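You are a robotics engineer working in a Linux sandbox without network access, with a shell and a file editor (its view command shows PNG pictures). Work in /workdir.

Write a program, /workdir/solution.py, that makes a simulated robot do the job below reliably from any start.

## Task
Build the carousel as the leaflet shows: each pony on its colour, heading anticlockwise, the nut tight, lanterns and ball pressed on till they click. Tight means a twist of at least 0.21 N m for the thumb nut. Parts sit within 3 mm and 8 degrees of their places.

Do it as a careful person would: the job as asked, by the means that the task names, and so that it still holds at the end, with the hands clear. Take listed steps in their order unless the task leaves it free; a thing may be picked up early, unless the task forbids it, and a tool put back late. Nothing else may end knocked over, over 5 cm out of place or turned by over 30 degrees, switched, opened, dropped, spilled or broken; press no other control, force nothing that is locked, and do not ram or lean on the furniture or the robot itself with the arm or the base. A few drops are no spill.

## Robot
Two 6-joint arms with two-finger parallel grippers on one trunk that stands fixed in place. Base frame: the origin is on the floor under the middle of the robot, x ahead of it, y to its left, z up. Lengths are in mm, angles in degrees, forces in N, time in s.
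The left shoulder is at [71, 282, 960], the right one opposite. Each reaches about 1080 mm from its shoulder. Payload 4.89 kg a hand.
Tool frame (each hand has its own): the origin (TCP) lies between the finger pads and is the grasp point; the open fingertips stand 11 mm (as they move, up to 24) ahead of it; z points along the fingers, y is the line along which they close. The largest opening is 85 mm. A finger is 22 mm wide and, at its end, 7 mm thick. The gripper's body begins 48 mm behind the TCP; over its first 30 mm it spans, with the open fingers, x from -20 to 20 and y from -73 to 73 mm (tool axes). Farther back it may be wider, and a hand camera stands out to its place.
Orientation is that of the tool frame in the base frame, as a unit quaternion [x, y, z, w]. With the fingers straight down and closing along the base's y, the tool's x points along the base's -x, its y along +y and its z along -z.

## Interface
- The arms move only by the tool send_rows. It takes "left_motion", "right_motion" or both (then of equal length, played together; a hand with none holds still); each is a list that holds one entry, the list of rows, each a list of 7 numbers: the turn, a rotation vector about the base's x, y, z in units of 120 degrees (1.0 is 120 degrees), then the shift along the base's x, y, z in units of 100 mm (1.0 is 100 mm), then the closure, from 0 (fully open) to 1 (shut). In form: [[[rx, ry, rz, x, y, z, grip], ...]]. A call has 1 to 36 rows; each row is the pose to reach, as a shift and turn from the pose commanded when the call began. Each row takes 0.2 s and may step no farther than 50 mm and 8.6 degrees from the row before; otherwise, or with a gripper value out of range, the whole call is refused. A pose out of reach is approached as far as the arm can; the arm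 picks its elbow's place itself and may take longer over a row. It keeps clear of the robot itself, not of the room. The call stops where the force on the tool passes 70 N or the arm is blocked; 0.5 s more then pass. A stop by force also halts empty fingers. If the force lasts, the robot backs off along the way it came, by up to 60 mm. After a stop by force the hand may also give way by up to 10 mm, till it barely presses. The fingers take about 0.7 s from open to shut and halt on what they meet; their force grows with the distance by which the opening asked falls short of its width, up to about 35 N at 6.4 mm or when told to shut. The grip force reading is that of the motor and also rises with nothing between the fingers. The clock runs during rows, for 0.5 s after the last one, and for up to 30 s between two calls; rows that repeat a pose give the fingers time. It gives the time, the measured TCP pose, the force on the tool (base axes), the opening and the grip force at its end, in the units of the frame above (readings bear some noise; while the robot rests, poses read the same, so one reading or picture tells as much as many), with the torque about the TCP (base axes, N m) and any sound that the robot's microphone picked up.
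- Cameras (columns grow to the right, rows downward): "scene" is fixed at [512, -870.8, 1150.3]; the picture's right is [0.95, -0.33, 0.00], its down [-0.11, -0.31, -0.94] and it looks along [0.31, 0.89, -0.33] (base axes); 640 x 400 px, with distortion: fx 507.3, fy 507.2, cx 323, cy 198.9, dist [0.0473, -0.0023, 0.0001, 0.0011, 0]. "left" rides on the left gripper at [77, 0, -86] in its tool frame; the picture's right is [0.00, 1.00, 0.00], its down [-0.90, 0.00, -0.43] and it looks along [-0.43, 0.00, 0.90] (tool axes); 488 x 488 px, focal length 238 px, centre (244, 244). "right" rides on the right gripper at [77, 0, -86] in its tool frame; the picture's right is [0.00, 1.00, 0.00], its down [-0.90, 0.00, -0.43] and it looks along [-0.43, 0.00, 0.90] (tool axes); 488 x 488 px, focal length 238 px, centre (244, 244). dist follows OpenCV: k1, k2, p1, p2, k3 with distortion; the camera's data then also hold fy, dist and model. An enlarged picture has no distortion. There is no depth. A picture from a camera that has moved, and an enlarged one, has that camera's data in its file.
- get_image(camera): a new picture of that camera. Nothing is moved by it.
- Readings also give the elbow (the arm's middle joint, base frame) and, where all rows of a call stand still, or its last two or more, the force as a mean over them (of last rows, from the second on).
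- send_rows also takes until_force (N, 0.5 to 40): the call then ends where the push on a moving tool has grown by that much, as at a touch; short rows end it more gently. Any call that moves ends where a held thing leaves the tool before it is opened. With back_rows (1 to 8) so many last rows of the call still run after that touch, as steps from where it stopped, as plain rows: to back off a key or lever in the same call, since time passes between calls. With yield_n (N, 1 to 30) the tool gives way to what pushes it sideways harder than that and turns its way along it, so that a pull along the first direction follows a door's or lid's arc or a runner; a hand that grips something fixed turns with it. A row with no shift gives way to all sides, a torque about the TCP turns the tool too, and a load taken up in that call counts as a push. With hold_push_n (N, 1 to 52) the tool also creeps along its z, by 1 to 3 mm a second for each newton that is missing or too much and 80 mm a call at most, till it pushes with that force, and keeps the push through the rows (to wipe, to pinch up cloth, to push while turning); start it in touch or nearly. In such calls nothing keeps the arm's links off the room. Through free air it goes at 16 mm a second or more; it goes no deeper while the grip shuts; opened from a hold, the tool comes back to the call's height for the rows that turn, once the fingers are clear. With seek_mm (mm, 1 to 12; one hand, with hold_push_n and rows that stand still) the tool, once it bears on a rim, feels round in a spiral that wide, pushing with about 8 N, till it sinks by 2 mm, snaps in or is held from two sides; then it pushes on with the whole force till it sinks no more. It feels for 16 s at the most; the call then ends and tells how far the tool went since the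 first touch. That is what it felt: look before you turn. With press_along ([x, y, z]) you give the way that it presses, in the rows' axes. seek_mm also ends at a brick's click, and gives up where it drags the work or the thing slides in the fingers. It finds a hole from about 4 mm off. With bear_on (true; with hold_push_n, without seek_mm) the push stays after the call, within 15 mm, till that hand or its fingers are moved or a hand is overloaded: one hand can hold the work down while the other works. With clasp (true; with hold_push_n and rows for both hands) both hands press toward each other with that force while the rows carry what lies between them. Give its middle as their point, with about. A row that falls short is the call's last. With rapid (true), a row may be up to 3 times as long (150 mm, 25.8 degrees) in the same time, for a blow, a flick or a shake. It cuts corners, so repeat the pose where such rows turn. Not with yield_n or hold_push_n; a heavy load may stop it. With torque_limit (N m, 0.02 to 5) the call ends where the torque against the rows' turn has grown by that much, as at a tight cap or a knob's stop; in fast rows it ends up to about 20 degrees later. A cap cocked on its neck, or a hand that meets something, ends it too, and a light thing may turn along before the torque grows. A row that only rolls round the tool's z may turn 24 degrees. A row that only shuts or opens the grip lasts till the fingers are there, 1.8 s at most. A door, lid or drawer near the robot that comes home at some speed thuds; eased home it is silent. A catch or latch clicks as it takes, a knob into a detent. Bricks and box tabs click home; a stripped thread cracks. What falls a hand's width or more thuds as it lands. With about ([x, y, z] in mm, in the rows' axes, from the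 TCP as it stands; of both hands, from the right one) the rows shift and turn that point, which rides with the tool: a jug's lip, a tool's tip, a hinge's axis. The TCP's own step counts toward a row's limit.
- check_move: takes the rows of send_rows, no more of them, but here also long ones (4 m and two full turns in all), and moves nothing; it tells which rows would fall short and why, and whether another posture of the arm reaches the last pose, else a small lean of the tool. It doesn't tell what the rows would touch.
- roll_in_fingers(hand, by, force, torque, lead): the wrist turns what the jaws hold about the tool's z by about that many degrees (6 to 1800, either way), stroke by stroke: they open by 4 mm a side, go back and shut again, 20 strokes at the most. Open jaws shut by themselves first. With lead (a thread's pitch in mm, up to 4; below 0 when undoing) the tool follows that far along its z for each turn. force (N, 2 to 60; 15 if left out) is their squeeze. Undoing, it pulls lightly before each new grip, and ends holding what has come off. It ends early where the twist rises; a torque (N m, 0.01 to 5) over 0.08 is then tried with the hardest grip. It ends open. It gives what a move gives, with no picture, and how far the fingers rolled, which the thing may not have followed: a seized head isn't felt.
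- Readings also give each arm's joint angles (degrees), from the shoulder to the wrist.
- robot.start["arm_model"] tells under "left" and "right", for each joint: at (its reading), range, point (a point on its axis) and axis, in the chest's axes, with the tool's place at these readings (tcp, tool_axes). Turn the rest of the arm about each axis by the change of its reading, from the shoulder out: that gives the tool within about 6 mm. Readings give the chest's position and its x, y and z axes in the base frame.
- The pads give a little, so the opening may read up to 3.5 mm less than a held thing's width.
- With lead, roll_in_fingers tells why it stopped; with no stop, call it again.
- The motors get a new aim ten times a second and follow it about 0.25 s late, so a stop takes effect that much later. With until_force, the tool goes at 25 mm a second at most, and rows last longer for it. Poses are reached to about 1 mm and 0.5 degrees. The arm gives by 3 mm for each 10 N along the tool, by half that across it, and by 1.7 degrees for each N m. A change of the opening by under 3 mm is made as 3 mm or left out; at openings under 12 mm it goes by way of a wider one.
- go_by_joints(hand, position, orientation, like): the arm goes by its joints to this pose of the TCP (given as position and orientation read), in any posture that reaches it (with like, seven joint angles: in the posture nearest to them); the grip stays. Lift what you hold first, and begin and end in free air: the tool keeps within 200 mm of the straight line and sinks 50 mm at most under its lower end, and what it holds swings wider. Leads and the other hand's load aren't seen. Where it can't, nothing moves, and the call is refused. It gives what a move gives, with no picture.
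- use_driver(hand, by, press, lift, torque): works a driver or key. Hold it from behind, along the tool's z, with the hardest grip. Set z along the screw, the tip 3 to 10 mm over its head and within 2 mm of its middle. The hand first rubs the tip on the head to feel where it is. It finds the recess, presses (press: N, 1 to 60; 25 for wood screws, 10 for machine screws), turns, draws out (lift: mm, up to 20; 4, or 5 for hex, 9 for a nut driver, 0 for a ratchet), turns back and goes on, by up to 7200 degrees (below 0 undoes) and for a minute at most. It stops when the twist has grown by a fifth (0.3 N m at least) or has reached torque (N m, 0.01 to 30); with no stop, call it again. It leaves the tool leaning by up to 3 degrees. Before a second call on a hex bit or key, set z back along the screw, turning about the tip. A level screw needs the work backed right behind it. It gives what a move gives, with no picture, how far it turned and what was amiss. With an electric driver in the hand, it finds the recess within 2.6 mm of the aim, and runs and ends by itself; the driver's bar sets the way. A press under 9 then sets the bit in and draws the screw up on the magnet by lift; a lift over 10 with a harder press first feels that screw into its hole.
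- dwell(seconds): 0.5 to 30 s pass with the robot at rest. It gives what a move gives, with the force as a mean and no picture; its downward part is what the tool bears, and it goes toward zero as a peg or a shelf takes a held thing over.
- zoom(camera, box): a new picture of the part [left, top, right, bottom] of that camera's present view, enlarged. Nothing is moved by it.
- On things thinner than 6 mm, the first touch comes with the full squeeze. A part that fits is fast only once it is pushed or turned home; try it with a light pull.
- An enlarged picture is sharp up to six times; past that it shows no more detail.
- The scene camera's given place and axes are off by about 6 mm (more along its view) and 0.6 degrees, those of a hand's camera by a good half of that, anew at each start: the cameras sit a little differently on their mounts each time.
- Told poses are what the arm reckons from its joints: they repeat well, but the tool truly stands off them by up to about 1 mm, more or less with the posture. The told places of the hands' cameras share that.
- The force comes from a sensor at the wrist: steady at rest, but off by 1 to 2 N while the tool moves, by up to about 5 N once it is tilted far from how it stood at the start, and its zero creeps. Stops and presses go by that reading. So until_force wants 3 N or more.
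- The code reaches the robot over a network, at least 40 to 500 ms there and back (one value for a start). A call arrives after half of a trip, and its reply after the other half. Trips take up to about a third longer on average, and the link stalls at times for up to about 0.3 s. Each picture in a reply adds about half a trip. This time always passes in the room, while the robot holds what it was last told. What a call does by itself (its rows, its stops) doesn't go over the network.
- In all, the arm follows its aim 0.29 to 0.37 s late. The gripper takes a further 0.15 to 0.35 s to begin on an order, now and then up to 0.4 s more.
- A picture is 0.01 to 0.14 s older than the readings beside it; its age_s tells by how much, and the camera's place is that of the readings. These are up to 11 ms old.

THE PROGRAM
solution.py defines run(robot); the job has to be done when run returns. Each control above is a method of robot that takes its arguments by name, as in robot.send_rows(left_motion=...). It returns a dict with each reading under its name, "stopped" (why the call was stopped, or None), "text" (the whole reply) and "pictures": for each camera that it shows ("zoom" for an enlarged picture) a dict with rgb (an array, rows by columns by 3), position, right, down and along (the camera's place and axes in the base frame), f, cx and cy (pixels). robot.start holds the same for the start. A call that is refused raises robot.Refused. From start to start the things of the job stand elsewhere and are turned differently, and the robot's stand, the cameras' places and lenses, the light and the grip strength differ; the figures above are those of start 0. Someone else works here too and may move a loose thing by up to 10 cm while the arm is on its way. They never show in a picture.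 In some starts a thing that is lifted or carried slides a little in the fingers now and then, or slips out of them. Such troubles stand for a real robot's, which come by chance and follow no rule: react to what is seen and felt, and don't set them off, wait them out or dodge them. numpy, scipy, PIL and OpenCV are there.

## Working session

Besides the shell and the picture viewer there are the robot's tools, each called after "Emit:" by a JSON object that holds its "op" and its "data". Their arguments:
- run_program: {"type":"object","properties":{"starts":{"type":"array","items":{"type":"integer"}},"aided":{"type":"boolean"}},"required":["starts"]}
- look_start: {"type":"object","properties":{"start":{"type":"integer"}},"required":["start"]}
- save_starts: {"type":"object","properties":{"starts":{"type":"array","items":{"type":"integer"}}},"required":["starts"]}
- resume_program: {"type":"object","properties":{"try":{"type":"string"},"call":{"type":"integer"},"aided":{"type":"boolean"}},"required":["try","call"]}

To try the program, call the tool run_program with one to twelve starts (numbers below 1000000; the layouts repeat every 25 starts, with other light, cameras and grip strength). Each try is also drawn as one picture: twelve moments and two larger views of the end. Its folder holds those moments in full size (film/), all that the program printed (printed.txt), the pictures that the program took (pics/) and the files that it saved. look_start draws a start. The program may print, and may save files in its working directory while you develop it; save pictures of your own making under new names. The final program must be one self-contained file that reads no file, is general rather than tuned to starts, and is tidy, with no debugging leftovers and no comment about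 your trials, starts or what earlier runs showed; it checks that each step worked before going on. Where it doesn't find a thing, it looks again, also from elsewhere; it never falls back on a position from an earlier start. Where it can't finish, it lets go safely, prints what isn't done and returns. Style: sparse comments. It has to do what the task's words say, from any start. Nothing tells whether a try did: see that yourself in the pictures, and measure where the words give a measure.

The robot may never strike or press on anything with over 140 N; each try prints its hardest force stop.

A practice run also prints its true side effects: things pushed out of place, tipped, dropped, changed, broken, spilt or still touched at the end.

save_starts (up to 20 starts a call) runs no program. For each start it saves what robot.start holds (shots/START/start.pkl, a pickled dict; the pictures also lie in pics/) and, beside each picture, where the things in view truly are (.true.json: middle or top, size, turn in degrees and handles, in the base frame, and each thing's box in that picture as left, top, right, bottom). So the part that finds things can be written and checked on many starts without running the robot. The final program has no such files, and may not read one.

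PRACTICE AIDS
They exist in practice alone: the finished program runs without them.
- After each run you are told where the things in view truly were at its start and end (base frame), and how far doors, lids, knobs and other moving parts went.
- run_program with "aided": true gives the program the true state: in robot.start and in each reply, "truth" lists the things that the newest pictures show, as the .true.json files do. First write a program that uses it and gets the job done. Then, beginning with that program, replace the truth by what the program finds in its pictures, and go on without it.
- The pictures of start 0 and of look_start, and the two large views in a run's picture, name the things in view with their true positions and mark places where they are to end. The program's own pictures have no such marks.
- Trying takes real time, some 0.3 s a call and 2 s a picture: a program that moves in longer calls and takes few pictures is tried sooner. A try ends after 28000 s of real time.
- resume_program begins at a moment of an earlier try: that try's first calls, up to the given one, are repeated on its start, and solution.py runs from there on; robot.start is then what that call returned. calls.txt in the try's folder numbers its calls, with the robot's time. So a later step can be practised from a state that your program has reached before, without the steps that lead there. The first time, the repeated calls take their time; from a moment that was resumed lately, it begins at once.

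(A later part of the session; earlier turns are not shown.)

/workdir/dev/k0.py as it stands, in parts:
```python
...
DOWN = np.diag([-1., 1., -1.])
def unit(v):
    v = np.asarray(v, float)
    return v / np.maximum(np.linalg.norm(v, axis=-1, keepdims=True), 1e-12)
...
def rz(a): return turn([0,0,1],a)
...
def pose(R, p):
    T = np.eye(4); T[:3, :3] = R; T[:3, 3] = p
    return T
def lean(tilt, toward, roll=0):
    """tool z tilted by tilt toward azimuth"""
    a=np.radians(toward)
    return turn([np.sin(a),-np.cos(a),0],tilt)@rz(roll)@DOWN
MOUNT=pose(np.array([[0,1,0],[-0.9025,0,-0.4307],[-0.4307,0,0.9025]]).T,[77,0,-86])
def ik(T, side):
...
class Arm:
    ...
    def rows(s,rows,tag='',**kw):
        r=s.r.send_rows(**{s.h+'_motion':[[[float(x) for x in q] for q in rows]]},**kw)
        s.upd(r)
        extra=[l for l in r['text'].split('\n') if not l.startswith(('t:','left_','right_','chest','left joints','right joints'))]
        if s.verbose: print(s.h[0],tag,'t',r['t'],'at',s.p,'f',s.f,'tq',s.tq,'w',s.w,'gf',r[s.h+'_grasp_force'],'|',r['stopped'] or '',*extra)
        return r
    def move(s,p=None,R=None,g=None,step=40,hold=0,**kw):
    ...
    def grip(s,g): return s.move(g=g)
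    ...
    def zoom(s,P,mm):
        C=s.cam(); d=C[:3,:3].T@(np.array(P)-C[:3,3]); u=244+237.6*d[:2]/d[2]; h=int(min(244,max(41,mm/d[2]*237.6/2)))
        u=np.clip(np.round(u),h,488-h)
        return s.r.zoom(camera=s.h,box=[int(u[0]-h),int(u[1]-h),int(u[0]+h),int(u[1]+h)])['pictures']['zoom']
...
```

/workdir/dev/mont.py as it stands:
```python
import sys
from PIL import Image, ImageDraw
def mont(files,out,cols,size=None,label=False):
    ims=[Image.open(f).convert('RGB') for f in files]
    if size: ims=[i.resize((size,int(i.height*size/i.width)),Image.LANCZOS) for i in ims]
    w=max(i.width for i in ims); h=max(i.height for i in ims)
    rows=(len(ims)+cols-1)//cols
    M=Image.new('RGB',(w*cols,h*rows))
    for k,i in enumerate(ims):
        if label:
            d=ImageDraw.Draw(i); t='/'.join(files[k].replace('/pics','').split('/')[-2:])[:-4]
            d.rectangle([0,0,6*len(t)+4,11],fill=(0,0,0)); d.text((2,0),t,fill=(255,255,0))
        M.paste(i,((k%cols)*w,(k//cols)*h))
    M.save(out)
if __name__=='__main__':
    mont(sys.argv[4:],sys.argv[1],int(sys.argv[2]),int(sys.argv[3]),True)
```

View /tmp/m1.png

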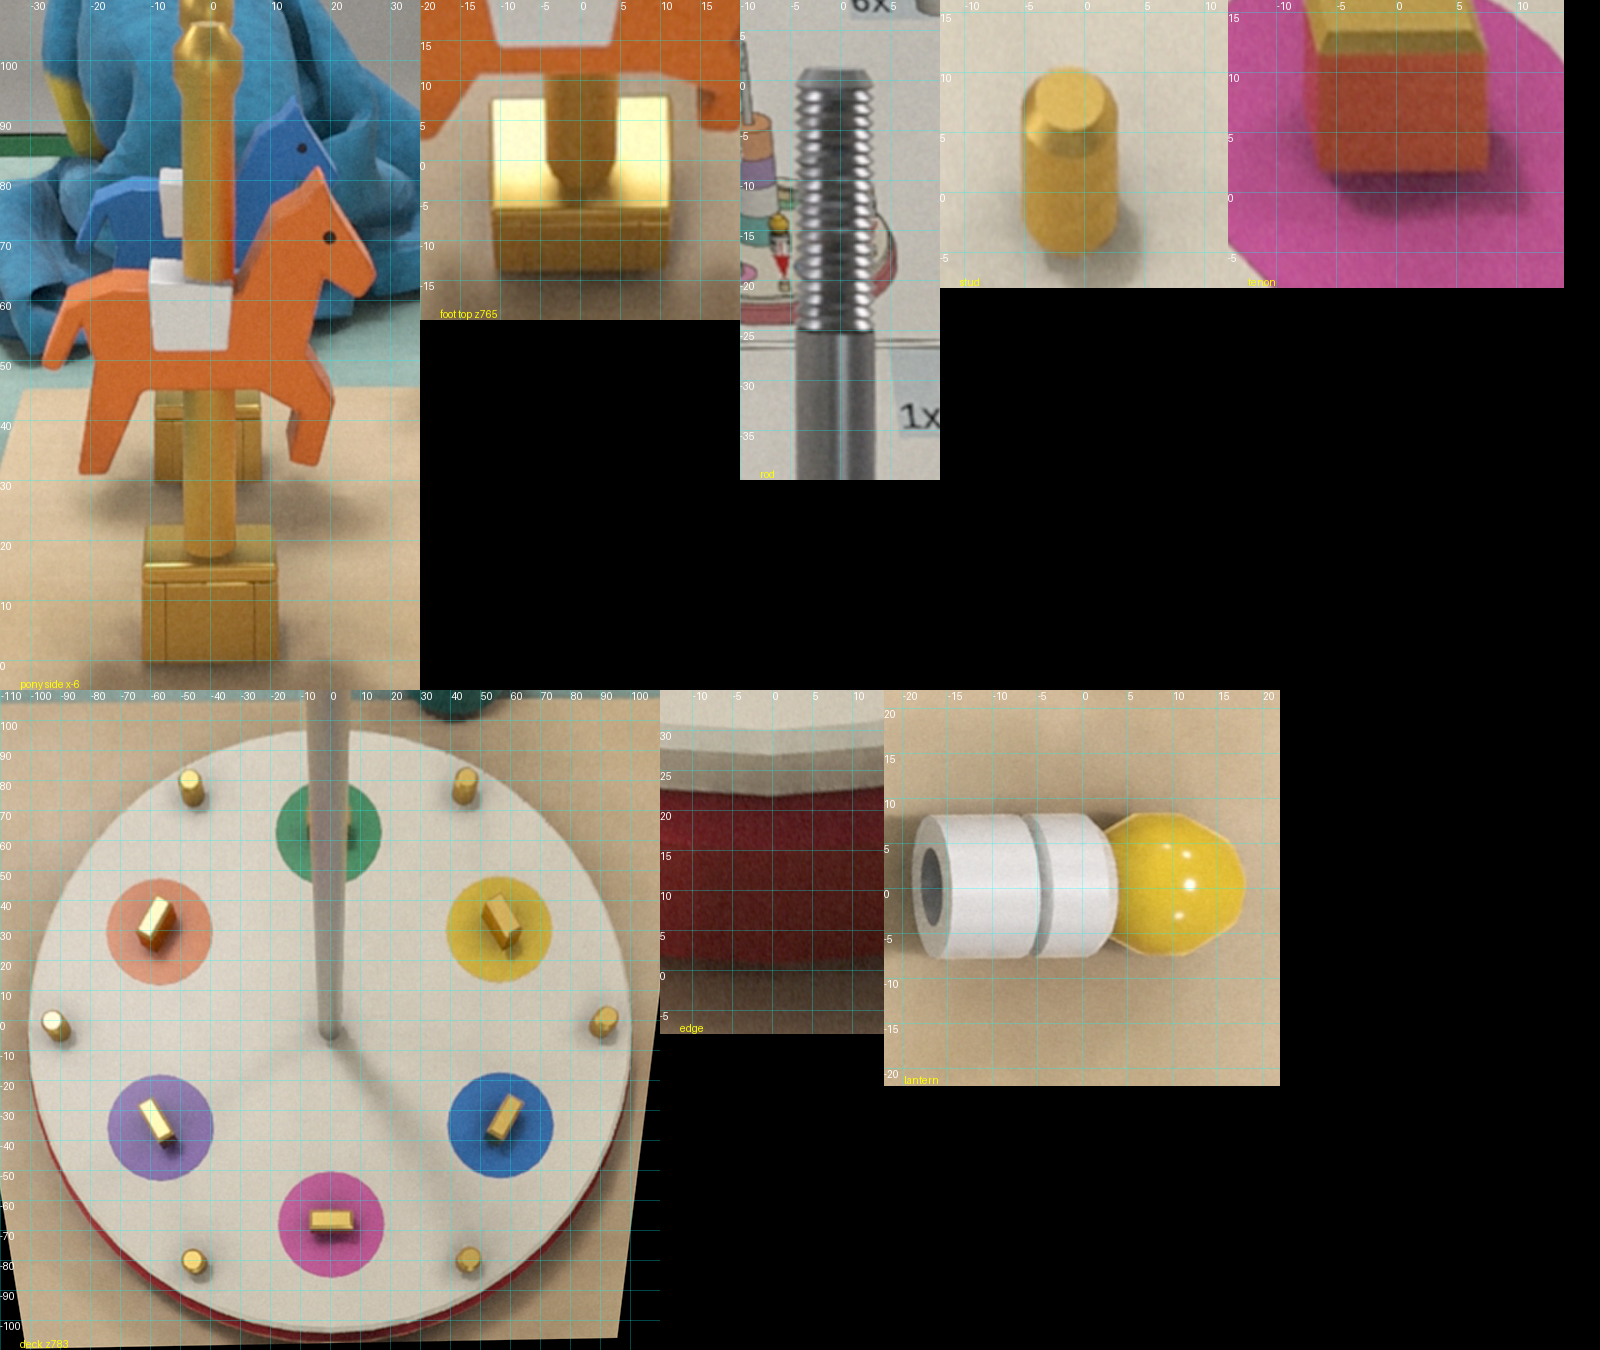

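```bash
cd /workdir; cat dev/k0.py > solution.py; cat >> solution.py <<'E'
def G(w): return float(np.clip(1-w/85.,0,1))
def run(robot):
    L=Arm(robot,'left'); A=Arm(robot,'right')
    L.move([500,400,1050],DOWN)
    R=lean(42,25,25); z=R[:,2]; d=12
    g=np.array([660,25,751+16.])
    A.move([560,-50,950],R,G(56))
    A.move(g-z*(d+60)); A.zoom(g,100)
    A.move(g-z*d,step=15); A.grip(1); A.zoom(g,70)
    A.move(g-z*d+[0,0,40],step=20)
    A.move([660,25,1000])
    top=np.array([810,40,971+16.])-z*d
    A.move(top+[0,0,6],hold=1); A.zoom([810,40,980],70)
    robot.get_image(camera='right')
    for off in [(0,0),(0,1),(0,-1),(1,0),(-1,0),(0,2),(0,-2),(2,0),(-2,0),(0,3),(0,-3)]:
        A.verbose=False
        A.move(top+[off[0],off[1],4],R,hold=1)
        A.verbose=True
        A.move(top+[off[0],off[1],-12],step=2,until_force=5)
        print('   off',off,'rel',(A.p-top).round(1))
        A.verbose=False
        A.move(A.p*[1,1,0]+[0,0,top[2]+6],step=8)
    A.verbose=True
    A.move(top+[0,0,4],R,hold=1)
    A.move(top+[0,0,-20],step=4,until_force=8)
    A.zoom([810,40,970],70)
    A.move(top+[0,0,-193],step=6,until_force=10)
    A.grip(G(56))
    A.move(A.cmd[:3,3]-z*60,step=20); A.zoom([810,40,790],100)
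    A.move([560,-200,1000],DOWN)
    # pony
    L.move([830,235,900],lean(0,0,90),G(35),hold=1)
    L.zoom([830,235,820],120)
    L.move([830,235,845],step=15); L.grip(1)
    for k in range(6): L.move(L.cmd[:3,3]+[0,0,2.5],hold=2)
    L.move(L.cmd[:3,3]+[0,0,20],step=10); L.zoom([830,235,850],130)
    top=np.array([830,235,845+10.])
    for off in [(0,0),(0,1),(0,-1),(1,0),(-1,0),(0,2),(0,-2),(2,0),(-2,0)]:
        L.verbose=False
        L.move(top+[off[0],off[1],4],lean(0,0,90),hold=1)
        L.verbose=True
        L.move(top+[off[0],off[1],-12],step=2,until_force=5)
        print('   off',off,'rel',(L.p-top).round(1))
        L.verbose=False
        L.move(L.p*[1,1,0]+[0,0,top[2]+6],step=8)
E
```

```text
(no output)
```

Emit:
{"op": "run_program", "data": {"starts": [1]}}

```text
start 1: the program ran to its end; ended at 130 s after 92 calls; force stops 0; side effects: car pony yellow is still touched; picture: runs/008_start1/film.png
truly, at the start (base frame, mm): carousel deck middle [810.0, 40.0, 861.0], turned -90.0 degrees; pink pony middle [830.0, 330.0, 803.0], turned -90.0 degrees; blue pony middle [895.0, 425.0, 803.0], turned -90.0 degrees; yellow pony middle [830.0, 235.0, 803.0], turned -90.0 degrees; green pony middle [895.0, 235.0, 803.0], turned -90.0 degrees; orange pony middle [830.0, 425.0, 803.0], turned -90.0 degrees; purple pony middle [895.0, 330.0, 803.0], turned -90.0 degrees; teal column drum middle [954.0, -6.0, 760.0], turned -180.0 degrees; white column drum middle [601.0, -95.0, 754.0], turned 18.0 degrees; purple column drum middle [660.0, 25.0, 765.0], turned -73.0 degrees; orange column drum middle [660.0, -72.0, 765.0], turned 93.0 degrees; striped canopy middle [853.0, -261.0, 774.0], turned 88.0 degrees; canopy collar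 middle [666.0, -329.0, 756.0], turned -83.0 degrees; toy lantern middle [770.0, 394.0, 759.0], turned -59.0 degrees; toy lantern middle [750.0, 209.0, 759.0], turned -74.0 degrees; toy lantern middle [701.0, 368.0, 759.0], turned 41.0 degrees
truly, at the end (base frame, mm): carousel deck middle [810.0, 40.0, 861.0], turned -90.0 degrees; pink pony middle [830.0, 330.0, 803.0], turned -90.0 degrees; blue pony middle [895.0, 425.0, 803.0], turned -90.0 degrees; yellow pony middle [828.0, 235.0, 819.0], turned -90.0 degrees; green pony middle [895.0, 235.0, 803.0], turned -90.0 degrees; orange pony middle [830.0, 425.0, 803.0], turned -90.0 degrees; purple pony middle [895.0, 330.0, 803.0], turned -90.0 degrees; teal column drum middle [954.0, -6.0, 760.0], turned -180.0 degrees; white column drum middle [601.0, -95.0, 754.0], turned 18.0 degrees; purple column drum middle [810.0, 40.0, 791.0], turned -75.0 degrees; orange column drum middle [660.0, -72.0, 765.0], turned 93.0 degrees; striped canopy middle [853.0, -261.0, 774.0], turned 88.0 degrees; canopy collar middle [666.0, -329.0, 756.0], turned -83.0 degrees; toy lantern middle [927.0, 359.0, 759.0], turned 43.0 degrees; toy lantern middle [770.0, 394.0, 759.0], turned -59.0 degrees; toy lantern middle [750.0, 209.0, 759.0], turned -74.0 degrees
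 the force on the tool changed by as much as was asked; the commanded pose now lies on the row's line, as far along as the tool got
   off (0, 1) rel [ -0.6   0.9 -10.4]
l to [830. 234. 843.] t 101.7 at [830.2 233.6 844.7] f [-0.8  0.6  4.1] tq [-0.06  0.01  0.01] w 12.1 gf 43.7 | 
   off (0, -1) rel [  0.2  -1.4 -10.3]
l to [831. 235. 843.] t 106.5 at [831.2 235.3 844.6] f [-0.3  0.   0.6] tq [-0.03 -0.07  0.01] w 12.1 gf 43.8 | stopped in row 8 (left hand): the force on the tool changed by as much as was asked; the commanded pose now lies on the row's line, as far along as the tool got stopped in row 8 (left hand): the force on the tool changed by as much as was asked; the commanded pose now lies on the row's line, as far along as the tool got
   off (1, 0) rel [  1.2   0.3 -10.4]
l to [829. 235. 843.] t 111.1 at [829.7 234.7 844.5] f [0.  0.5 4.4] tq [-0.07  0.04  0.02] w 12.1 gf 43.3 | 
   off (-1, 0) rel [ -0.3  -0.3 -10.5]
l to [830. 237. 843.] t 115.0 at [829.4 237.3 852.4] f [-0.3  0.   0.9] tq [-0.02 -0.08  0.02] w 12.1 gf 44.2 | stopped in row 5 (left hand): the force on the tool changed by as much as was asked; the commanded pose now lies on the row's line, as far along as the tool got stopped in row 5 (left hand): the force on the tool changed by as much as was asked; the commanded pose now lies on the row's line, as far along as the tool got
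   off (0, 2) rel [-0.6  2.3 -2.6]
l to [830. 233. 843.] t 119.9 at [830.2 233.4 844.6] f [-0.1  0.9  0.8] tq [0.09 0.   0.03] w 12.1 gf 43.8 | stopped in row 8 (left hand): the force on the tool changed by as much as was asked; the commanded pose now lies on the row's line, as far along as the tool got stopped in row 8 (left hand): the force on the tool changed by as much as was asked; the commanded pose now lies on the row's line, as far along as the tool got
   off (0, -2) rel [  0.2  -1.6 -10.4]
l to [832. 235. 843.] t 124.5 at [831.1 234.7 844.2] f [-1.1  1.   3.8] tq [-0.11  0.05  0.03] w 12.1 gf 43.4 | 
   off (2, 0) rel [  1.1  -0.3 -10.8]
l to [828. 235. 843.] t 128.5 at [828.3 235.  852.6] f [0.4 0.5 0.5] tq [-0.07  0.02  0.02] w 12.1 gf 43.6 | stopped in row 6 (left hand): the force on the tool changed by as much as was asked; the commanded pose now lies on the row's line, as far along as the tool got stopped in row 6 (left hand): the force on the tool changed by as much as was asked; the commanded pose now lies on the row's line, as far along as the tool got
   off (-2, 0) rel [-1.7  0.  -2.4]
```

```bash
cd /workdir; sed 's/stopped in row.*//' runs/008_start1/printed.txt | cut -c1-150 | head -58
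```

```text
l to [ 500.  400. 1050.] t 1.7 at [ 499.2  399.9 1049.7] f [ 0.2 -0.5  0.2] tq [0.08 0.02 0.  ] w 85.1 gf 0.1 | 
r to [560. -50. 950.] t 3.9 at [559.5 -49.5 950. ] f [-0.5  0.6 -0.2] tq [-0.04 -0.1  -0.09] w 56.3 gf 0.1 | 
r to [616.3   4.6 820.5] t 5.4 at [616.4   4.6 820.8] f [-1.   0.7  0.4] tq [-0.08 -0.1  -0.09] w 56.3 gf 0.1 | 
r to [652.7  21.6 775.9] t 7.1 at [652.9  21.4 776.3] f [-0.8  0.8  0.2] tq [-0.1  -0.09 -0.12] w 56.3 gf 0.1 | 
r to [652.7  21.6 775.9] t 8.6 at [652.8  21.3 776.4] f [-0.9  0.5  0.2] tq [-0.06 -0.12 -0.1 ] w 35.6 gf 43.5 | 
r to [652.7  21.6 815.9] t 9.7 at [652.7  21.2 816. ] f [-0.8  0.4 -0.6] tq [-0.02 -0.14 -0.09] w 35.6 gf 43.8 | 
r to [ 660.   25. 1000.] t 11.4 at [ 660.    24.6 1000.4] f [-0.9  1.  -0.4] tq [-0.08 -0.12 -0.14] w 35.6 gf 43.7 | 
r to [ 802.7   36.6 1001.9] t 13.1 at [ 802.2   36.7 1001.8] f [-1.   0.7 -0.1] tq [-0.08 -0.11 -0.12] w 35.6 gf 43.6 | 
r to [802.7  36.6 983.9] t 16.6 at [802.7  37.1 983.8] f [-0.7  0.7  0.2] tq [-0.08 -0.05 -0.1 ] w 35.6 gf 43.5 | 
   off (0, 0) rel [ -0.    0.5 -12.1]
r to [802.7  37.6 983.9] t 21.2 at [802.6  37.1 983.9] f [-0.7  0.7  0. ] tq [-0.06 -0.07 -0.09] w 35.6 gf 43.7 | 
   off (0, 1) rel [ -0.1   0.5 -12. ]
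r to [802.7  35.6 983.9] t 25.8 at [802.7  35.8 984.3] f [-0.7  0.8  0.2] tq [-0.08 -0.04 -0.11] w 35.6 gf 43.9 | 
   off (0, -1) rel [ -0.   -0.8 -11.6]
r to [803.7  36.6 983.9] t 30.4 at [803.6  36.5 983.7] f [-1.   0.6  0.5] tq [-0.07 -0.08 -0.1 ] w 35.6 gf 43.6 | 
   off (1, 0) rel [  0.9  -0.1 -12.2]
r to [801.7  36.6 983.9] t 35.0 at [802.   36.5 983.7] f [-1.1  0.8  0.2] tq [-0.09 -0.09 -0.11] w 35.6 gf 44.0 | 
   off (-1, 0) rel [ -0.7  -0.1 -12.2]
r to [802.7  38.6 983.9] t 39.0 at [802.9  38.8 996.3] f [-0.5  0.5  0.8] tq [-0.04 -0.09 -0.07] w 35.6 gf 43.9 | 
   off (0, 2) rel [0.2 2.2 0.4]
r to [802.7  34.6 983.9] t 42.5 at [802.5  34.5 996.2] f [-0.5  0.7  1. ] tq [-0.05 -0.11 -0.11] w 35.6 gf 43.7 | 
   off (0, -2) rel [-0.2 -2.1  0.3]
r to [804.7  36.6 983.9] t 46.1 at [804.5  36.4 996.1] f [-0.9  0.5  0.3] tq [-0.03 -0.15 -0.1 ] w 35.6 gf 43.6 | 
   off (2, 0) rel [ 1.8 -0.2  0.2]
r to [800.7  36.6 983.9] t 49.7 at [800.8  36.2 996.4] f [-0.5  0.9  1. ] tq [-0.03 -0.1  -0.08] w 35.6 gf 43.3 | 
   off (-2, 0) rel [-1.9 -0.4  0.5]
r to [802.7  39.6 983.9] t 53.3 at [802.6  40.  996.3] f [-0.9  0.5  0.8] tq [-0.02 -0.11 -0.08] w 35.6 gf 43.5 | 
   off (0, 3) rel [-0.1  3.4  0.4]
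r to [802.7  33.6 983.9] t 56.9 at [803.   33.6 996.1] f [-0.6  0.6  0.8] tq [-0.06 -0.08 -0.1 ] w 35.6 gf 43.5 | 
   off (0, -3) rel [ 0.3 -3.   0.2]
r to [802.7  36.6 999.9] t 58.8 at [803.1  36.3 999.9] f [-0.9  0.2 -0.1] tq [-0.01 -0.12 -0.06] w 35.6 gf 43.4 | 
r to [802.7  36.6 975.9] t 60.7 at [802.8  36.5 976. ] f [-0.9  0.3 -0.2] tq [-0.03 -0.11 -0.07] w 35.6 gf 43.9 | 
r to [802.7  36.6 802.9] t 68.4 at [803.1  36.8 803. ] f [-0.7  0.7 -0.1] tq [-0.06 -0.08 -0.1 ] w 35.6 gf 43.8 | 
r to [803.1  36.8 803. ] t 69.8 at [803.   36.8 802.9] f [-0.8  0.4  0. ] tq [-0.04 -0.12 -0.08] w 56.3 gf 0.0 | 
r to [766.7  19.8 847.6] t 71.1 at [766.4  19.8 847.2] f [-0.2  0.6 -0.3] tq [-0.02 -0.07 -0.08] w 56.3 gf 0.0 | 
r to [ 560. -200. 1000.] t 73.7 at [ 558.7 -199.8  999.6] f [-0.1  0.3 -0.6] tq [-0.04 -0.03  0.  ] w 56.3 gf 0.0 | 
l to [830. 235. 900.] t 76.9 at [829.4 234.8 899.6] f [-0.5  0.5  0.2] tq [-0.08 -0.08  0.  ] w 35.3 gf 0.0 | 
l to [830. 235. 845.] t 78.5 at [829.6 234.9 844.7] f [-0.3  0.2  0.7] tq [-0.03 -0.04  0.01] w 35.3 gf 0.1 | 
l to [830. 235. 845.] t 80.0 at [829.7 234.9 844.7] f [0.  0.2 0.4] tq [-0.03 -0.02  0.02] w 12.1 gf 43.6 | 
l to [830.  235.  847.5] t 81.2 at [829.7 234.9 847.4] f [ 0.   0.  -0.5] tq [-0.01 -0.01  0.01] w 12.1 gf 43.9 | 
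l to [830. 235. 850.] t 82.5 at [829.7 234.8 849.2] f [ 0.3 -0.3 -0.8] tq [0.04 0.04 0.  ] w 12.1 gf 43.8 | 
l to [830.  235.  852.5] t 83.8 at [829.8 234.8 852.5] f [ 0.1  0.4 -0.3] tq [-0.06  0.02  0.01] w 12.1 gf 43.7 | 
l to [830. 235. 855.] t 85.0 at [829.8 234.7 854.9] f [-0.4  0.1 -0.3] tq [-0.03 -0.08  0.01] w 12.1 gf 43.9 | 
l to [830.  235.  857.5] t 86.3 at [829.6 234.6 857.5] f [-0.5  0.  -0.4] tq [-0.01 -0.09  0.  ] w 12.1 gf 43.7 | 
l to [830. 235. 860.] t 87.6 at [829.5 234.9 859.8] f [-0.5  0.  -0.5] tq [-0.01 -0.08 -0.01] w 12.1 gf 43.7 | 
l to [830. 235. 880.] t 88.7 at [829.4 234.8 879.5] f [-0.1  0.4 -0.5] tq [-0.07 -0.02  0.  ] w 12.1 gf 43.8 | 
l to [830. 235. 843.] t 92.1 at [830.2 235.3 844.5] f [-0.8  0.6  4.4] tq [-0.05  0.04  0.02] w 12.1 gf 43.6 | 
   off (0, 0) rel [  0.2   0.3 -10.5]
l to [830. 236. 843.] t 96.9 at [829.4 235.9 844.6] f [ 0.1 -0.3  0.8] tq [ 0.03 -0.02  0.02] w 12.1 gf 44.1 | 
   off (0, 1) rel [ -0.6   0.9 -10.4]
l to [830. 234. 843.] t 101.7 at [830.2 233.6 844.7] f [-0.8  0.6  4.1] tq [-0.06  0.01  0.01] w 12.1 gf 43.7 | 
   off (0, -1) rel [  0.2  -1.4 -10.3]
l to [831. 235. 843.] t 106.5 at [831.2 235.3 844.6] f [-0.3  0.   0.6] tq [-0.03 -0.07  0.01] w 12.1 gf 43.8 | 
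   off (1, 0) rel [  1.2   0.3 -10.4]
l to [829. 235. 843.] t 111.1 at [829.7 234.7 844.5] f [0.  0.5 4.4] tq [-0.07  0.04  0.02] w 12.1 gf 43.3 | 
   off (-1, 0) rel [ -0.3  -0.3 -10.5]
l to [830. 237. 843.] t 115.0 at [829.4 237.3 852.4] f [-0.3  0.   0.9] tq [-0.02 -0.08  0.02] w 12.1 gf 44.2 | 
   off (0, 2) rel [-0.6  2.3 -2.6]
```

```bash
cd /workdir; sed -i "s/extra=\[l for l in r\['text'\].split('\\\\n') if not l.startswith(('t:',/extra=[l for l in r['text'].split('\\\\n') if not l.startswith(('stopped','t:',/; s/r\['stopped'\] or '',\*extra/(r['stopped'] or '')[:75],*extra/" dev/k0.py; cat dev/k0.py > solution.py; cat >> solution.py <<'E'
def G(w): return float(np.clip(1-w/85.,0,1))
def run(robot):
    L=Arm(robot,'left'); A=Arm(robot,'right')
    a=rz(131)@[1,0,0]
    R=lean(45,-49,131); z=R[:,2]
    g=np.array([701,368,759.])+a*1   # 18 above base
    # lowest corner 1.5 above the board
    d=23.5+11-6.5*2**.5
    d=23.5-( (8-1.5)/0.7071-11)
    d=23.5+11-(8-1.5)/0.7071
    print('d',d)
    L.move([600,400,950],lean(0,0,70),G(30))
    L.move(g-z*(d+80),R); L.zoom(g,80)
    L.move(g-z*d,step=15,until_force=6); L.grip(1); L.zoom(g,60)
    L.move(L.cmd[:3,3]+[0,0,40],step=20); L.zoom(g+[0,0,40],60)
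    L.move([650,200,900],lean(0,0,60))
    R=lean(45,-30,-30); z=R[:,2]
    s=np.array([810-92*.866,40+46,777+9+18.])
    top=s-z*d
    L.move(top+[0,0,40],R); L.move(top+[0,0,4],hold=1); L.zoom(s-[0,0,12],60)
    A.move([600,-100,900],lean(45,60,60),hold=1); A.zoom(s-[0,0,12],60)
    for off in [(0,0),(0,1),(0,-1),(1,0),(-1,0),(0,2),(0,-2),(2,0),(-2,0)]:
        L.verbose=False
        L.move(top+[off[0],off[1],3],R,hold=1)
        L.verbose=True
        L.move(top+[off[0],off[1],-10],step=2,until_force=4)
        print('   off',off,'rel',(L.p-top).round(1))
        L.verbose=False
        L.move(L.p*[1,1,0]+[0,0,top[2]+4],step=8)
    L.verbose=True
    L.move(top+[0,0,3],R,hold=1)
    for k in range(0,-20,-2):
        L.move(top+[0,0,k],hold=2)
    A.zoom(s-[0,0,12],60)
    L.move(top+[0,0,-9],hold=2)
    L.move(top+[0,0,-7],hold=2)
    L.move(top+[0,0,-9],hold=2)
    L.grip(G(30)); L.move(L.cmd[:3,3]-z*60,step=20); L.zoom(s-[0,0,12],60)
    L.move([550,350,1000],DOWN)
    # nut
    A.move([650,-252,900],DOWN,G(50),hold=1); A.zoom([680,-252,760],70)
    A.move([680,-252,778],step=20,until_force=6); A.grip(1); A.zoom([680,-252,760],70)
    A.move([680,-252,830],step=20); A.zoom([680,-252,812],70)
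    A.move([600,-150,1000])
    L.move([600,80,990],lean(70,-90,-90),hold=1); L.zoom([600,-150,985],70)
    L.move([550,350,1000],DOWN)
    A.move([810,40,1005],hold=1)
E
```

```text
(no output)
```

Emit:
{"op": "run_program", "data": {"starts": [1]}}

```text
start 1: the program ran to its end; ended at 97 s after 72 calls; force stops 0; side effects: car nut is still touched; picture: runs/009_start1/film.png
truly, at the start (base frame, mm): carousel deck middle [810.0, 40.0, 861.0], turned -90.0 degrees; pink pony middle [830.0, 330.0, 803.0], turned -90.0 degrees; blue pony middle [895.0, 425.0, 803.0], turned -90.0 degrees; yellow pony middle [830.0, 235.0, 803.0], turned -90.0 degrees; green pony middle [895.0, 235.0, 803.0], turned -90.0 degrees; orange pony middle [830.0, 425.0, 803.0], turned -90.0 degrees; purple pony middle [895.0, 330.0, 803.0], turned -90.0 degrees; teal column drum middle [954.0, -6.0, 760.0], turned -180.0 degrees; white column drum middle [601.0, -95.0, 754.0], turned 18.0 degrees; purple column drum middle [660.0, 25.0, 765.0], turned -73.0 degrees; orange column drum middle [660.0, -72.0, 765.0], turned 93.0 degrees; striped canopy middle [853.0, -261.0, 774.0], turned 88.0 degrees; canopy collar middle [666.0, -329.0, 756.0], turned -83.0 degrees; toy lantern middle [770.0, 394.0, 759.0], turned -59.0 degrees; toy lantern middle [750.0, 209.0, 759.0], turned -74.0 degrees; toy lantern middle [701.0, 368.0, 759.0], turned 41.0 degrees
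truly, at the end (base frame, mm): carousel deck middle [811.0, 40.0, 861.0], turned -90.0 degrees; pink pony middle [830.0, 330.0, 803.0], turned -90.0 degrees; blue pony middle [895.0, 425.0, 803.0], turned -90.0 degrees; yellow pony middle [830.0, 235.0, 803.0], turned -90.0 degrees; green pony middle [895.0, 235.0, 803.0], turned -90.0 degrees; orange pony middle [830.0, 425.0, 803.0], turned -90.0 degrees; purple pony middle [895.0, 330.0, 803.0], turned -90.0 degrees; teal column drum middle [954.0, -6.0, 760.0], turned -180.0 degrees; white column drum middle [601.0, -95.0, 754.0], turned 18.0 degrees; purple column drum middle [660.0, 25.0, 765.0], turned -73.0 degrees; orange column drum middle [660.0, -72.0, 765.0], turned 93.0 degrees; striped canopy middle [853.0, -261.0, 774.0], turned 88.0 degrees; canopy collar middle [666.0, -329.0, 756.0], turned -83.0 degrees; toy lantern middle [927.0, 359.0, 759.0], turned 46.0 degrees; toy lantern middle [770.0, 394.0, 759.0], turned -57.0 degrees; toy lantern middle [750.0, 209.0, 759.0], turned -74.0 degrees
q [-0.35 -0.41 -0.08] w 15.7 gf 43.4 | 
l to [714.8  94.9 813.9] t 58.0 at [714.1  93.  817.6] f [-6.6 -6.8 32. ] tq [-0.43 -0.46 -0.12] w 15.7 gf 43.8 | 
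l to [714.8  94.9 811.9] t 59.2 at [714.2  93.2 816.3] f [-6.1 -6.1 33.3] tq [-0.45 -0.52 -0.14] w 15.1 gf 43.9 | 
l to [714.8  94.9 809.9] t 60.5 at [714.3  93.5 815.6] f [-6.7 -5.9 35.9] tq [-0.46 -0.57 -0.13] w 15.1 gf 43.8 | 
l to [714.8  94.9 807.9] t 61.8 at [714.1  95.5 805.4] f [-9.1 -4.  30.1] tq [-0.29 -0.55 -0.05] w 15.7 gf 43.7 | 
l to [714.8  94.9 805.9] t 63.1 at [714.2  95.6 805.3] f [-9.4 -4.  34.4] tq [-0.34 -0.63 -0.07] w 15.7 gf 43.6 | 
l to [714.8  94.9 803.9] t 64.3 at [714.3  95.7 805.1] f [-12.1  -2.3  38.5] tq [-0.31 -0.7  -0.02] w 15.7 gf 43.9 | 
l to [714.8  94.9 812.9] t 65.7 at [714.6  95.7 805.3] f [-6.9 -5.  22.1] tq [-0.26 -0.44 -0.04] w 15.7 gf 43.5 | 
l to [714.8  94.9 814.9] t 67.0 at [715.3  96.1 806. ] f [-4.3 -0.7  5.2] tq [-0.17 -0.12 -0.04] w 15.7 gf 43.5 | 
l to [714.8  94.9 812.9] t 68.2 at [716.   95.2 811. ] f [-1.7  0.8 -0.3] tq [-0.12 -0.21  0.03] w 15.7 gf 43.5 | 
l to [714.8  94.9 812.9] t 69.5 at [716.   95.3 811. ] f [-1.6  0.5 -0.6] tq [-0.08 -0.22  0.07] w 30.4 gf 0.0 | 
l to [678.1 116.2 855.3] t 71.0 at [678.8 116.9 852.7] f [-1.   0.8 -0.1] tq [-0.09 -0.1   0.01] w 30.4 gf 0.0 | 
l to [ 550.  350. 1000.] t 73.3 at [551.2 350.7 998.3] f [-0.4 -0.2  0. ] tq [ 0.04 -0.07  0.  ] w 30.4 gf 0.0 | 
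r to [ 650. -252.  900.] t 76.2 at [ 650.  -251.9  900.4] f [-0.3  0.5 -0.5] tq [-0.07 -0.05  0.02] w 50.4 gf 0.1 | 
r to [ 680. -252.  778.] t 82.0 at [ 679.9 -252.   778. ] f [-0.3 -0.1 -0.1] tq [ 0.01 -0.05  0.03] w 50.4 gf 0.1 | 
r to [ 679.9 -252.   778. ] t 83.5 at [ 679.8 -252.   777.9] f [-0.2  0.   0. ] tq [ 0.04 -0.04  0.02] w 30.1 gf 44.5 | 
r to [ 680. -252.  830.] t 84.9 at [ 679.6 -252.   830.7] f [-0.1  0.1 -1.1] tq [-0.01 -0.01 -0.01] w 30.1 gf 44.1 | 
r to [ 600. -150. 1000.] t 86.8 at [ 600.  -149.6 1000.3] f [-0.1 -0.1 -1.3] tq [ 0.02 -0.03  0.01] w 30.1 gf 43.4 | 
l to [600.  80. 990.] t 90.5 at [601.7  80.7 988.3] f [-1.7  0.6 -1.4] tq [-0.17 -0.07  0.28] w 30.4 gf 0.1 | 
l to [ 550.  350. 1000.] t 94.1 at [551.4 350.7 998.4] f [0.1 0.4 0.3] tq [-0.06 -0.01  0.01] w 30.4 gf 0.0 | 
r to [ 810.   40. 1005.] t 96.7 at [ 806.1   36.6 1004.5] f [-0.1  0.  -0.6] tq [ 0.   -0.03  0.  ] w 30.1 gf 44.3 |  right hand out of reach, approached as far as the arm can: row 8 (row 8: joint 3 at its end (1 is at the shoulder); short by 5.0 mm and 0.0 degrees)
```

```bash
cd /workdir; R=$(ls -d runs/* | tail -1); cut -c1-190 $R/printed.txt | head -60; ls $R/pics/*zoom.png | wc -l; python3 dev/mont.py /tmp/m1.png 6 300 $R/pics/*zoom.png
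```

```text
d 25.307523688304343
l to [600. 400. 950.] t 2.5 at [599.8 400.4 950.2] f [ 0.3 -0.6  0.4] tq [0.09 0.03 0.02] w 30.1 gf 0.1 | 
l to [651.5 425.  833.5] t 5.1 at [651.7 425.3 833.5] f [-0.6  0.8 -0.8] tq [-0.15 -0.14  0.04] w 30.1 gf 0.1 | 
l to [688.6 382.3 776.9] t 9.1 at [688.4 382.1 776.5] f [-1.1  0.7  1. ] tq [-0.02 -0.09  0.07] w 30.1 gf 0.1 | 
l to [688.4 382.1 776.5] t 10.6 at [688.4 382.2 777. ] f [-1.2  0.6  1.5] tq [-0.06 -0.2   0.12] w 15.7 gf 44.0 | 
l to [688.4 382.1 816.5] t 11.7 at [688.9 382.9 816.9] f [-1.2  0.5 -0.2] tq [-0.06 -0.13  0.08] w 15.7 gf 44.2 | 
l to [650. 200. 900.] t 14.7 at [649.5 200.2 900.7] f [-0.1  0.   0.1] tq [-0.01 -0.01 -0.01] w 15.7 gf 43.8 | 
l to [714.8  94.9 861.9] t 17.9 at [714.3  94.8 861.9] f [-1.6  0.5 -0.1] tq [-0.06 -0.17  0.06] w 15.7 gf 43.7 | 
l to [714.8  94.9 825.9] t 19.0 at [714.8  95.  826.5] f [-1.1  0.3 -0.4] tq [-0.04 -0.14  0.06] w 15.7 gf 43.9 | 
r to [ 600. -100.  900.] t 21.9 at [600.1 -99.8 900. ] f [-0.3  1.1  1.4] tq [-0.21  0.03 -0.1 ] w 85.1 gf 0.1 | 
l to [714.8  94.9 811.9] t 24.3 at [714.5  94.8 824. ] f [-1.1  0.5 -0.1] tq [-0.05 -0.13  0.05] w 15.7 gf 43.5 | stopped in row 3 (left hand): the force on the tool changed by as much as w
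   off (0, 0) rel [-0.3 -0.1  2.1]
l to [714.8  95.9 811.9] t 27.5 at [714.6  96.4 824. ] f [-0.9  0.3  0.1] tq [-0.06 -0.18  0.05] w 15.7 gf 44.3 | stopped in row 4 (left hand): the force on the tool changed by as much as w
   off (0, 1) rel [-0.2  1.5  2.1]
l to [714.8  93.9 811.9] t 30.6 at [715.   93.9 823.9] f [-1.1  0.4  0. ] tq [-0.05 -0.15  0.06] w 15.7 gf 43.8 | stopped in row 3 (left hand): the force on the tool changed by as much as w
   off (0, -1) rel [ 0.2 -1.   2. ]
l to [715.8  94.9 811.9] t 33.9 at [716.3  95.2 823.7] f [-0.4  0.4  0.2] tq [-0.1  -0.19  0.02] w 15.7 gf 43.0 | stopped in row 4 (left hand): the force on the tool changed by as much as w
   off (1, 0) rel [1.5 0.3 1.8]
l to [713.8  94.9 811.9] t 37.0 at [713.6  94.4 823.8] f [-0.4  0.4  0.6] tq [-0.08 -0.14  0.02] w 15.7 gf 43.7 | stopped in row 3 (left hand): the force on the tool changed by as much as w
   off (-1, 0) rel [-1.2 -0.5  1.9]
l to [714.8  96.9 811.9] t 40.2 at [715.3  96.9 823.9] f [-1.   0.4  0.5] tq [-0.06 -0.14  0.04] w 15.7 gf 43.9 | stopped in row 4 (left hand): the force on the tool changed by as much as w
   off (0, 2) rel [0.5 2.  2. ]
l to [714.8  92.9 811.9] t 43.3 at [714.7  93.  824. ] f [-1.1  0.8  0.3] tq [-0.08 -0.13  0.03] w 15.7 gf 44.3 | stopped in row 3 (left hand): the force on the tool changed by as much as w
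   off (0, -2) rel [-0.1 -1.9  2.1]
l to [716.8  94.9 811.9] t 46.5 at [717.1  94.8 823.8] f [-1.7  0.5  0.5] tq [-0.07 -0.21  0.08] w 15.7 gf 43.0 | stopped in row 4 (left hand): the force on the tool changed by as much as w
   off (2, 0) rel [ 2.3 -0.1  1.9]
l to [712.8  94.9 811.9] t 49.7 at [712.2  95.3 823.9] f [-0.8  0.3  0.3] tq [-0.02 -0.14  0.06] w 15.7 gf 43.9 | stopped in row 4 (left hand): the force on the tool changed by as much as w
   off (-2, 0) rel [-2.6  0.4  2. ]
l to [714.8  94.9 824.9] t 51.6 at [714.7  94.4 824.8] f [-1.1  0.7  0.2] tq [-0.06 -0.09  0.03] w 15.7 gf 44.0 | 
l to [714.8  94.9 821.9] t 52.9 at [714.7  94.3 823.6] f [-2.   0.9  4.1] tq [-0.12 -0.22  0.03] w 15.7 gf 44.4 | 
l to [714.8  94.9 819.9] t 54.2 at [714.6  94.4 823.5] f [-2.3  1.3  8. ] tq [-0.15 -0.27  0.01] w 15.7 gf 44.1 | 
l to [714.8  94.9 817.9] t 55.4 at [714.4  94.4 823.4] f [-2.7  1.3 12. ] tq [-0.15 -0.31  0.02] w 15.7 gf 43.6 | 
l to [714.8  94.9 815.9] t 56.7 at [714.2  93.8 822.9] f [-5.7 -1.4 24.5] tq [-0.35 -0.41 -0.08] w 15.7 gf 43.4 | 
l to [714.8  94.9 813.9] t 58.0 at [714.1  93.  817.6] f [-6.6 -6.8 32. ] tq [-0.43 -0.46 -0.12] w 15.7 gf 43.8 | 
l to [714.8  94.9 811.9] t 59.2 at [714.2  93.2 816.3] f [-6.1 -6.1 33.3] tq [-0.45 -0.52 -0.14] w 15.1 gf 43.9 | 
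l to [714.8  94.9 809.9] t 60.5 at [714.3  93.5 815.6] f [-6.7 -5.9 35.9] tq [-0.46 -0.57 -0.13] w 15.1 gf 43.8 | 
l to [714.8  94.9 807.9] t 61.8 at [714.1  95.5 805.4] f [-9.1 -4.  30.1] tq [-0.29 -0.55 -0.05] w 15.7 gf 43.7 | 
l to [714.8  94.9 805.9] t 63.1 at [714.2  95.6 805.3] f [-9.4 -4.  34.4] tq [-0.34 -0.63 -0.07] w 15.7 gf 43.6 | 
l to [714.8  94.9 803.9] t 64.3 at [714.3  95.7 805.1] f [-12.1  -2.3  38.5] tq [-0.31 -0.7  -0.02] w 15.7 gf 43.9 | 
l to [714.8  94.9 812.9] t 65.7 at [714.6  95.7 805.3] f [-6.9 -5.  22.1] tq [-0.26 -0.44 -0.04] w 15.7 gf 43.5 | 
l to [714.8  94.9 814.9] t 67.0 at [715.3  96.1 806. ] f [-4.3 -0.7  5.2] tq [-0.17 -0.12 -0.04] w 15.7 gf 43.5 | 
l to [714.8  94.9 812.9] t 68.2 at [716.   95.2 811. ] f [-1.7  0.8 -0.3] tq [-0.12 -0.21  0.03] w 15.7 gf 43.5 | 
l to [714.8  94.9 812.9] t 69.5 at [716.   95.3 811. ] f [-1.6  0.5 -0.6] tq [-0.08 -0.22  0.07] w 30.4 gf 0.0 | 
l to [678.1 116.2 855.3] t 71.0 at [678.8 116.9 852.7] f [-1.   0.8 -0.1] tq [-0.09 -0.1   0.01] w 30.4 gf 0.0 | 
l to [ 550.  350. 1000.] t 73.3 at [551.2 350.7 998.3] f [-0.4 -0.2  0. ] tq [ 0.04 -0.07  0.  ] w 30.4 gf 0.0 | 
r to [ 650. -252.  900.] t 76.2 at [ 650.  -251.9  900.4] f [-0.3  0.5 -0.5] tq [-0.07 -0.05  0.02] w 50.4 gf 0.1 | 
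r to [ 680. -252.  778.] t 82.0 at [ 679.9 -252.   778. ] f [-0.3 -0.1 -0.1] tq [ 0.01 -0.05  0.03] w 50.4 gf 0.1 | 
r to [ 679.9 -252.   778. ] t 83.5 at [ 679.8 -252.   777.9] f [-0.2  0.   0. ] tq [ 0.04 -0.04  0.02] w 30.1 gf 44.5 | 
r to [ 680. -252.  830.] t 84.9 at [ 679.6 -252.   830.7] f [-0.1  0.1 -1.1] tq [-0.01 -0.01 -0.01] w 30.1 gf 44.1 | 
r to [ 600. -150. 1000.] t 86.8 at [ 600.  -149.6 1000.3] f [-0.1 -0.1 -1.3] tq [ 0.02 -0.03  0.01] w 30.1 gf 43.4 | 
l to [600.  80. 990.] t 90.5 at [601.7  80.7 988.3] f [-1.7  0.6 -1.4] tq [-0.17 -0.07  0.28] w 30.4 gf 0.1 | 
l to [ 550.  350. 1000.] t 94.1 at [551.4 350.7 998.4] f [0.1 0.4 0.3] tq [-0.06 -0.01  0.01] w 30.4 gf 0.0 | 
r to [ 810.   40. 1005.] t 96.7 at [ 806.1   36.6 1004.5] f [-0.1  0.  -0.6] tq [ 0.   -0.03  0.  ] w 30.1 gf 44.3 |  right hand out of reach, approached as far as the arm can: row 8 (row 8:
11
```

View /tmp/m1.png

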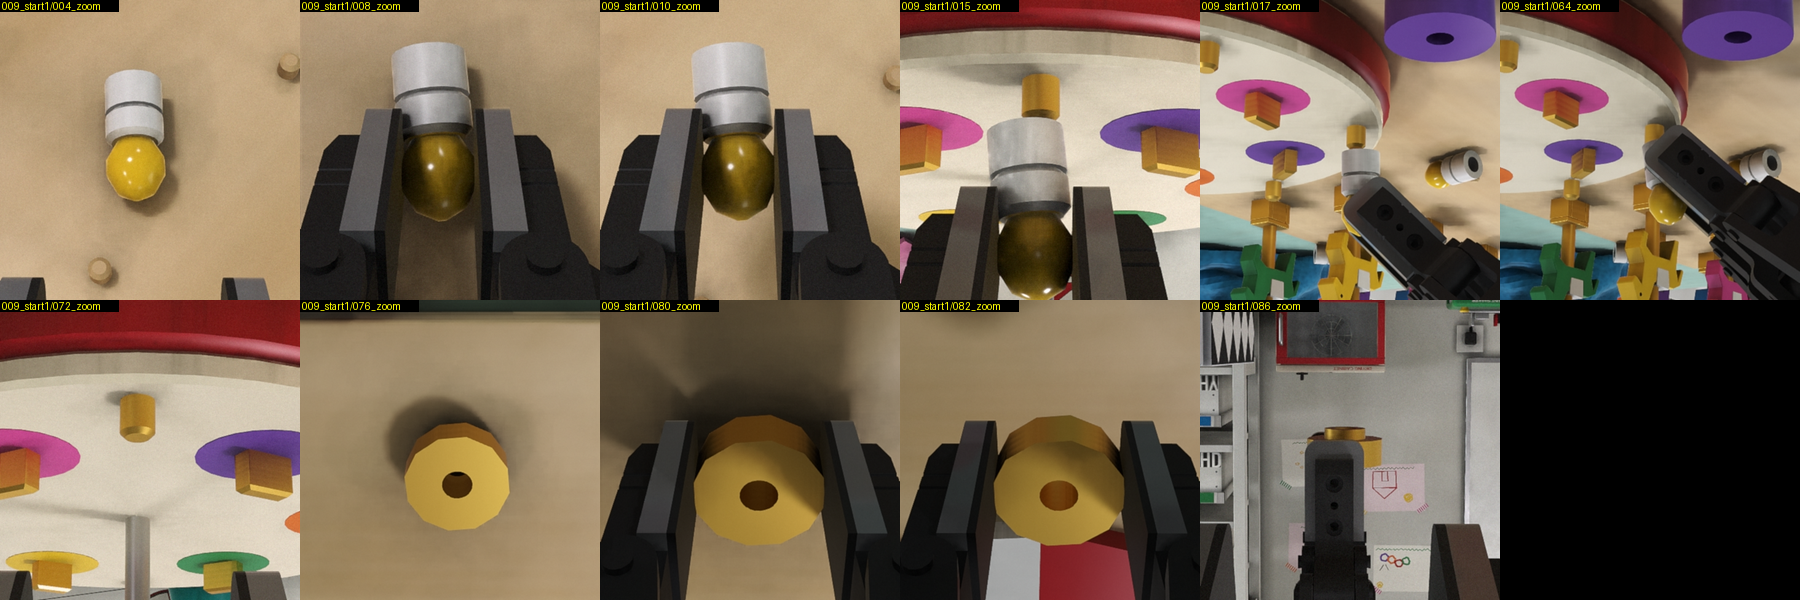

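```bash
cd /workdir; cat dev/k0.py > solution.py; cat >> solution.py <<'E'
import pickle
def run(robot):
    L=Arm(robot,'left'); Rr=Arm(robot,'right'); L.verbose=Rr.verbose=False
    D={'truth':robot.start['truth']}
    def keep(n,A,c):
        if c is not None: D.setdefault(n,[]).append((A.h,c,A.w))
    def wide(A):
        im=np.zeros((976,976,3),np.uint8)
        for x in (0,1):
            for y in (0,1):
                c=robot.zoom(camera=A.h,box=[244*x,244*y,244*x+244,244*y+244])['pictures']['zoom']
                im[488*y:488*y+488,488*x:488*x+488]=c['rgb']
                if x==0 and y==0: c0=dict(c)
        c0['rgb']=im
        return c0
    t=[t for t in robot.start['truth'] if 'deck' in t['name']][0]
    deck=np.array([*t['centre'][:2],777.]); yaw=t['yaw']+90
    for A,s in ((L,1),(Rr,-1)):
        A.move([560,s*200,1080],lean(20,0),hold=2)
        keep('over',A,robot.get_image(camera=A.h)['pictures'][A.h])
    for A,s in ((L,1),(Rr,-1)):
        B=Rr if s>0 else L
        B.move([480,-s*420,1050],DOWN)
        az=np.degrees(np.arctan2(deck[1]-420*s,deck[0]-60))
        for tilt,tw,roll,dist in [(15,az,az,390),(22,az,az+75,400),(22,az,az-75,400),(35,az-s*35,az-s*35,380)]:
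            R=lean(tilt,tw,roll); p=deck-R@(MOUNT[:3,3]+unit([-.35,0,.94])*dist)
            if ik(pose(R,p),A.h)[1]>812: print('far'); continue
            A.move(p,R,hold=2); keep('deck',A,A.zoom(deck,230))
        for u,v,roll in [(-150,130,0),(-170,420,0),(-20,330,0)]:
            c=deck+rz(yaw)@[u,s*v,320]
            for tilt in range(0,40,4):
                az=np.degrees(np.arctan2(c[1]-420*s,c[0]-60))
                R=lean(tilt,az,yaw); p=c-R@MOUNT[:3,3]
                if ik(pose(R,p),A.h)[1]<808: break
            else: print('far',u,v); continue
            A.move(p,R,hold=2); keep('wide',A,wide(A))
    pickle.dump(D,open('data.pkl','wb'))
E
```

```text
(no output)
```

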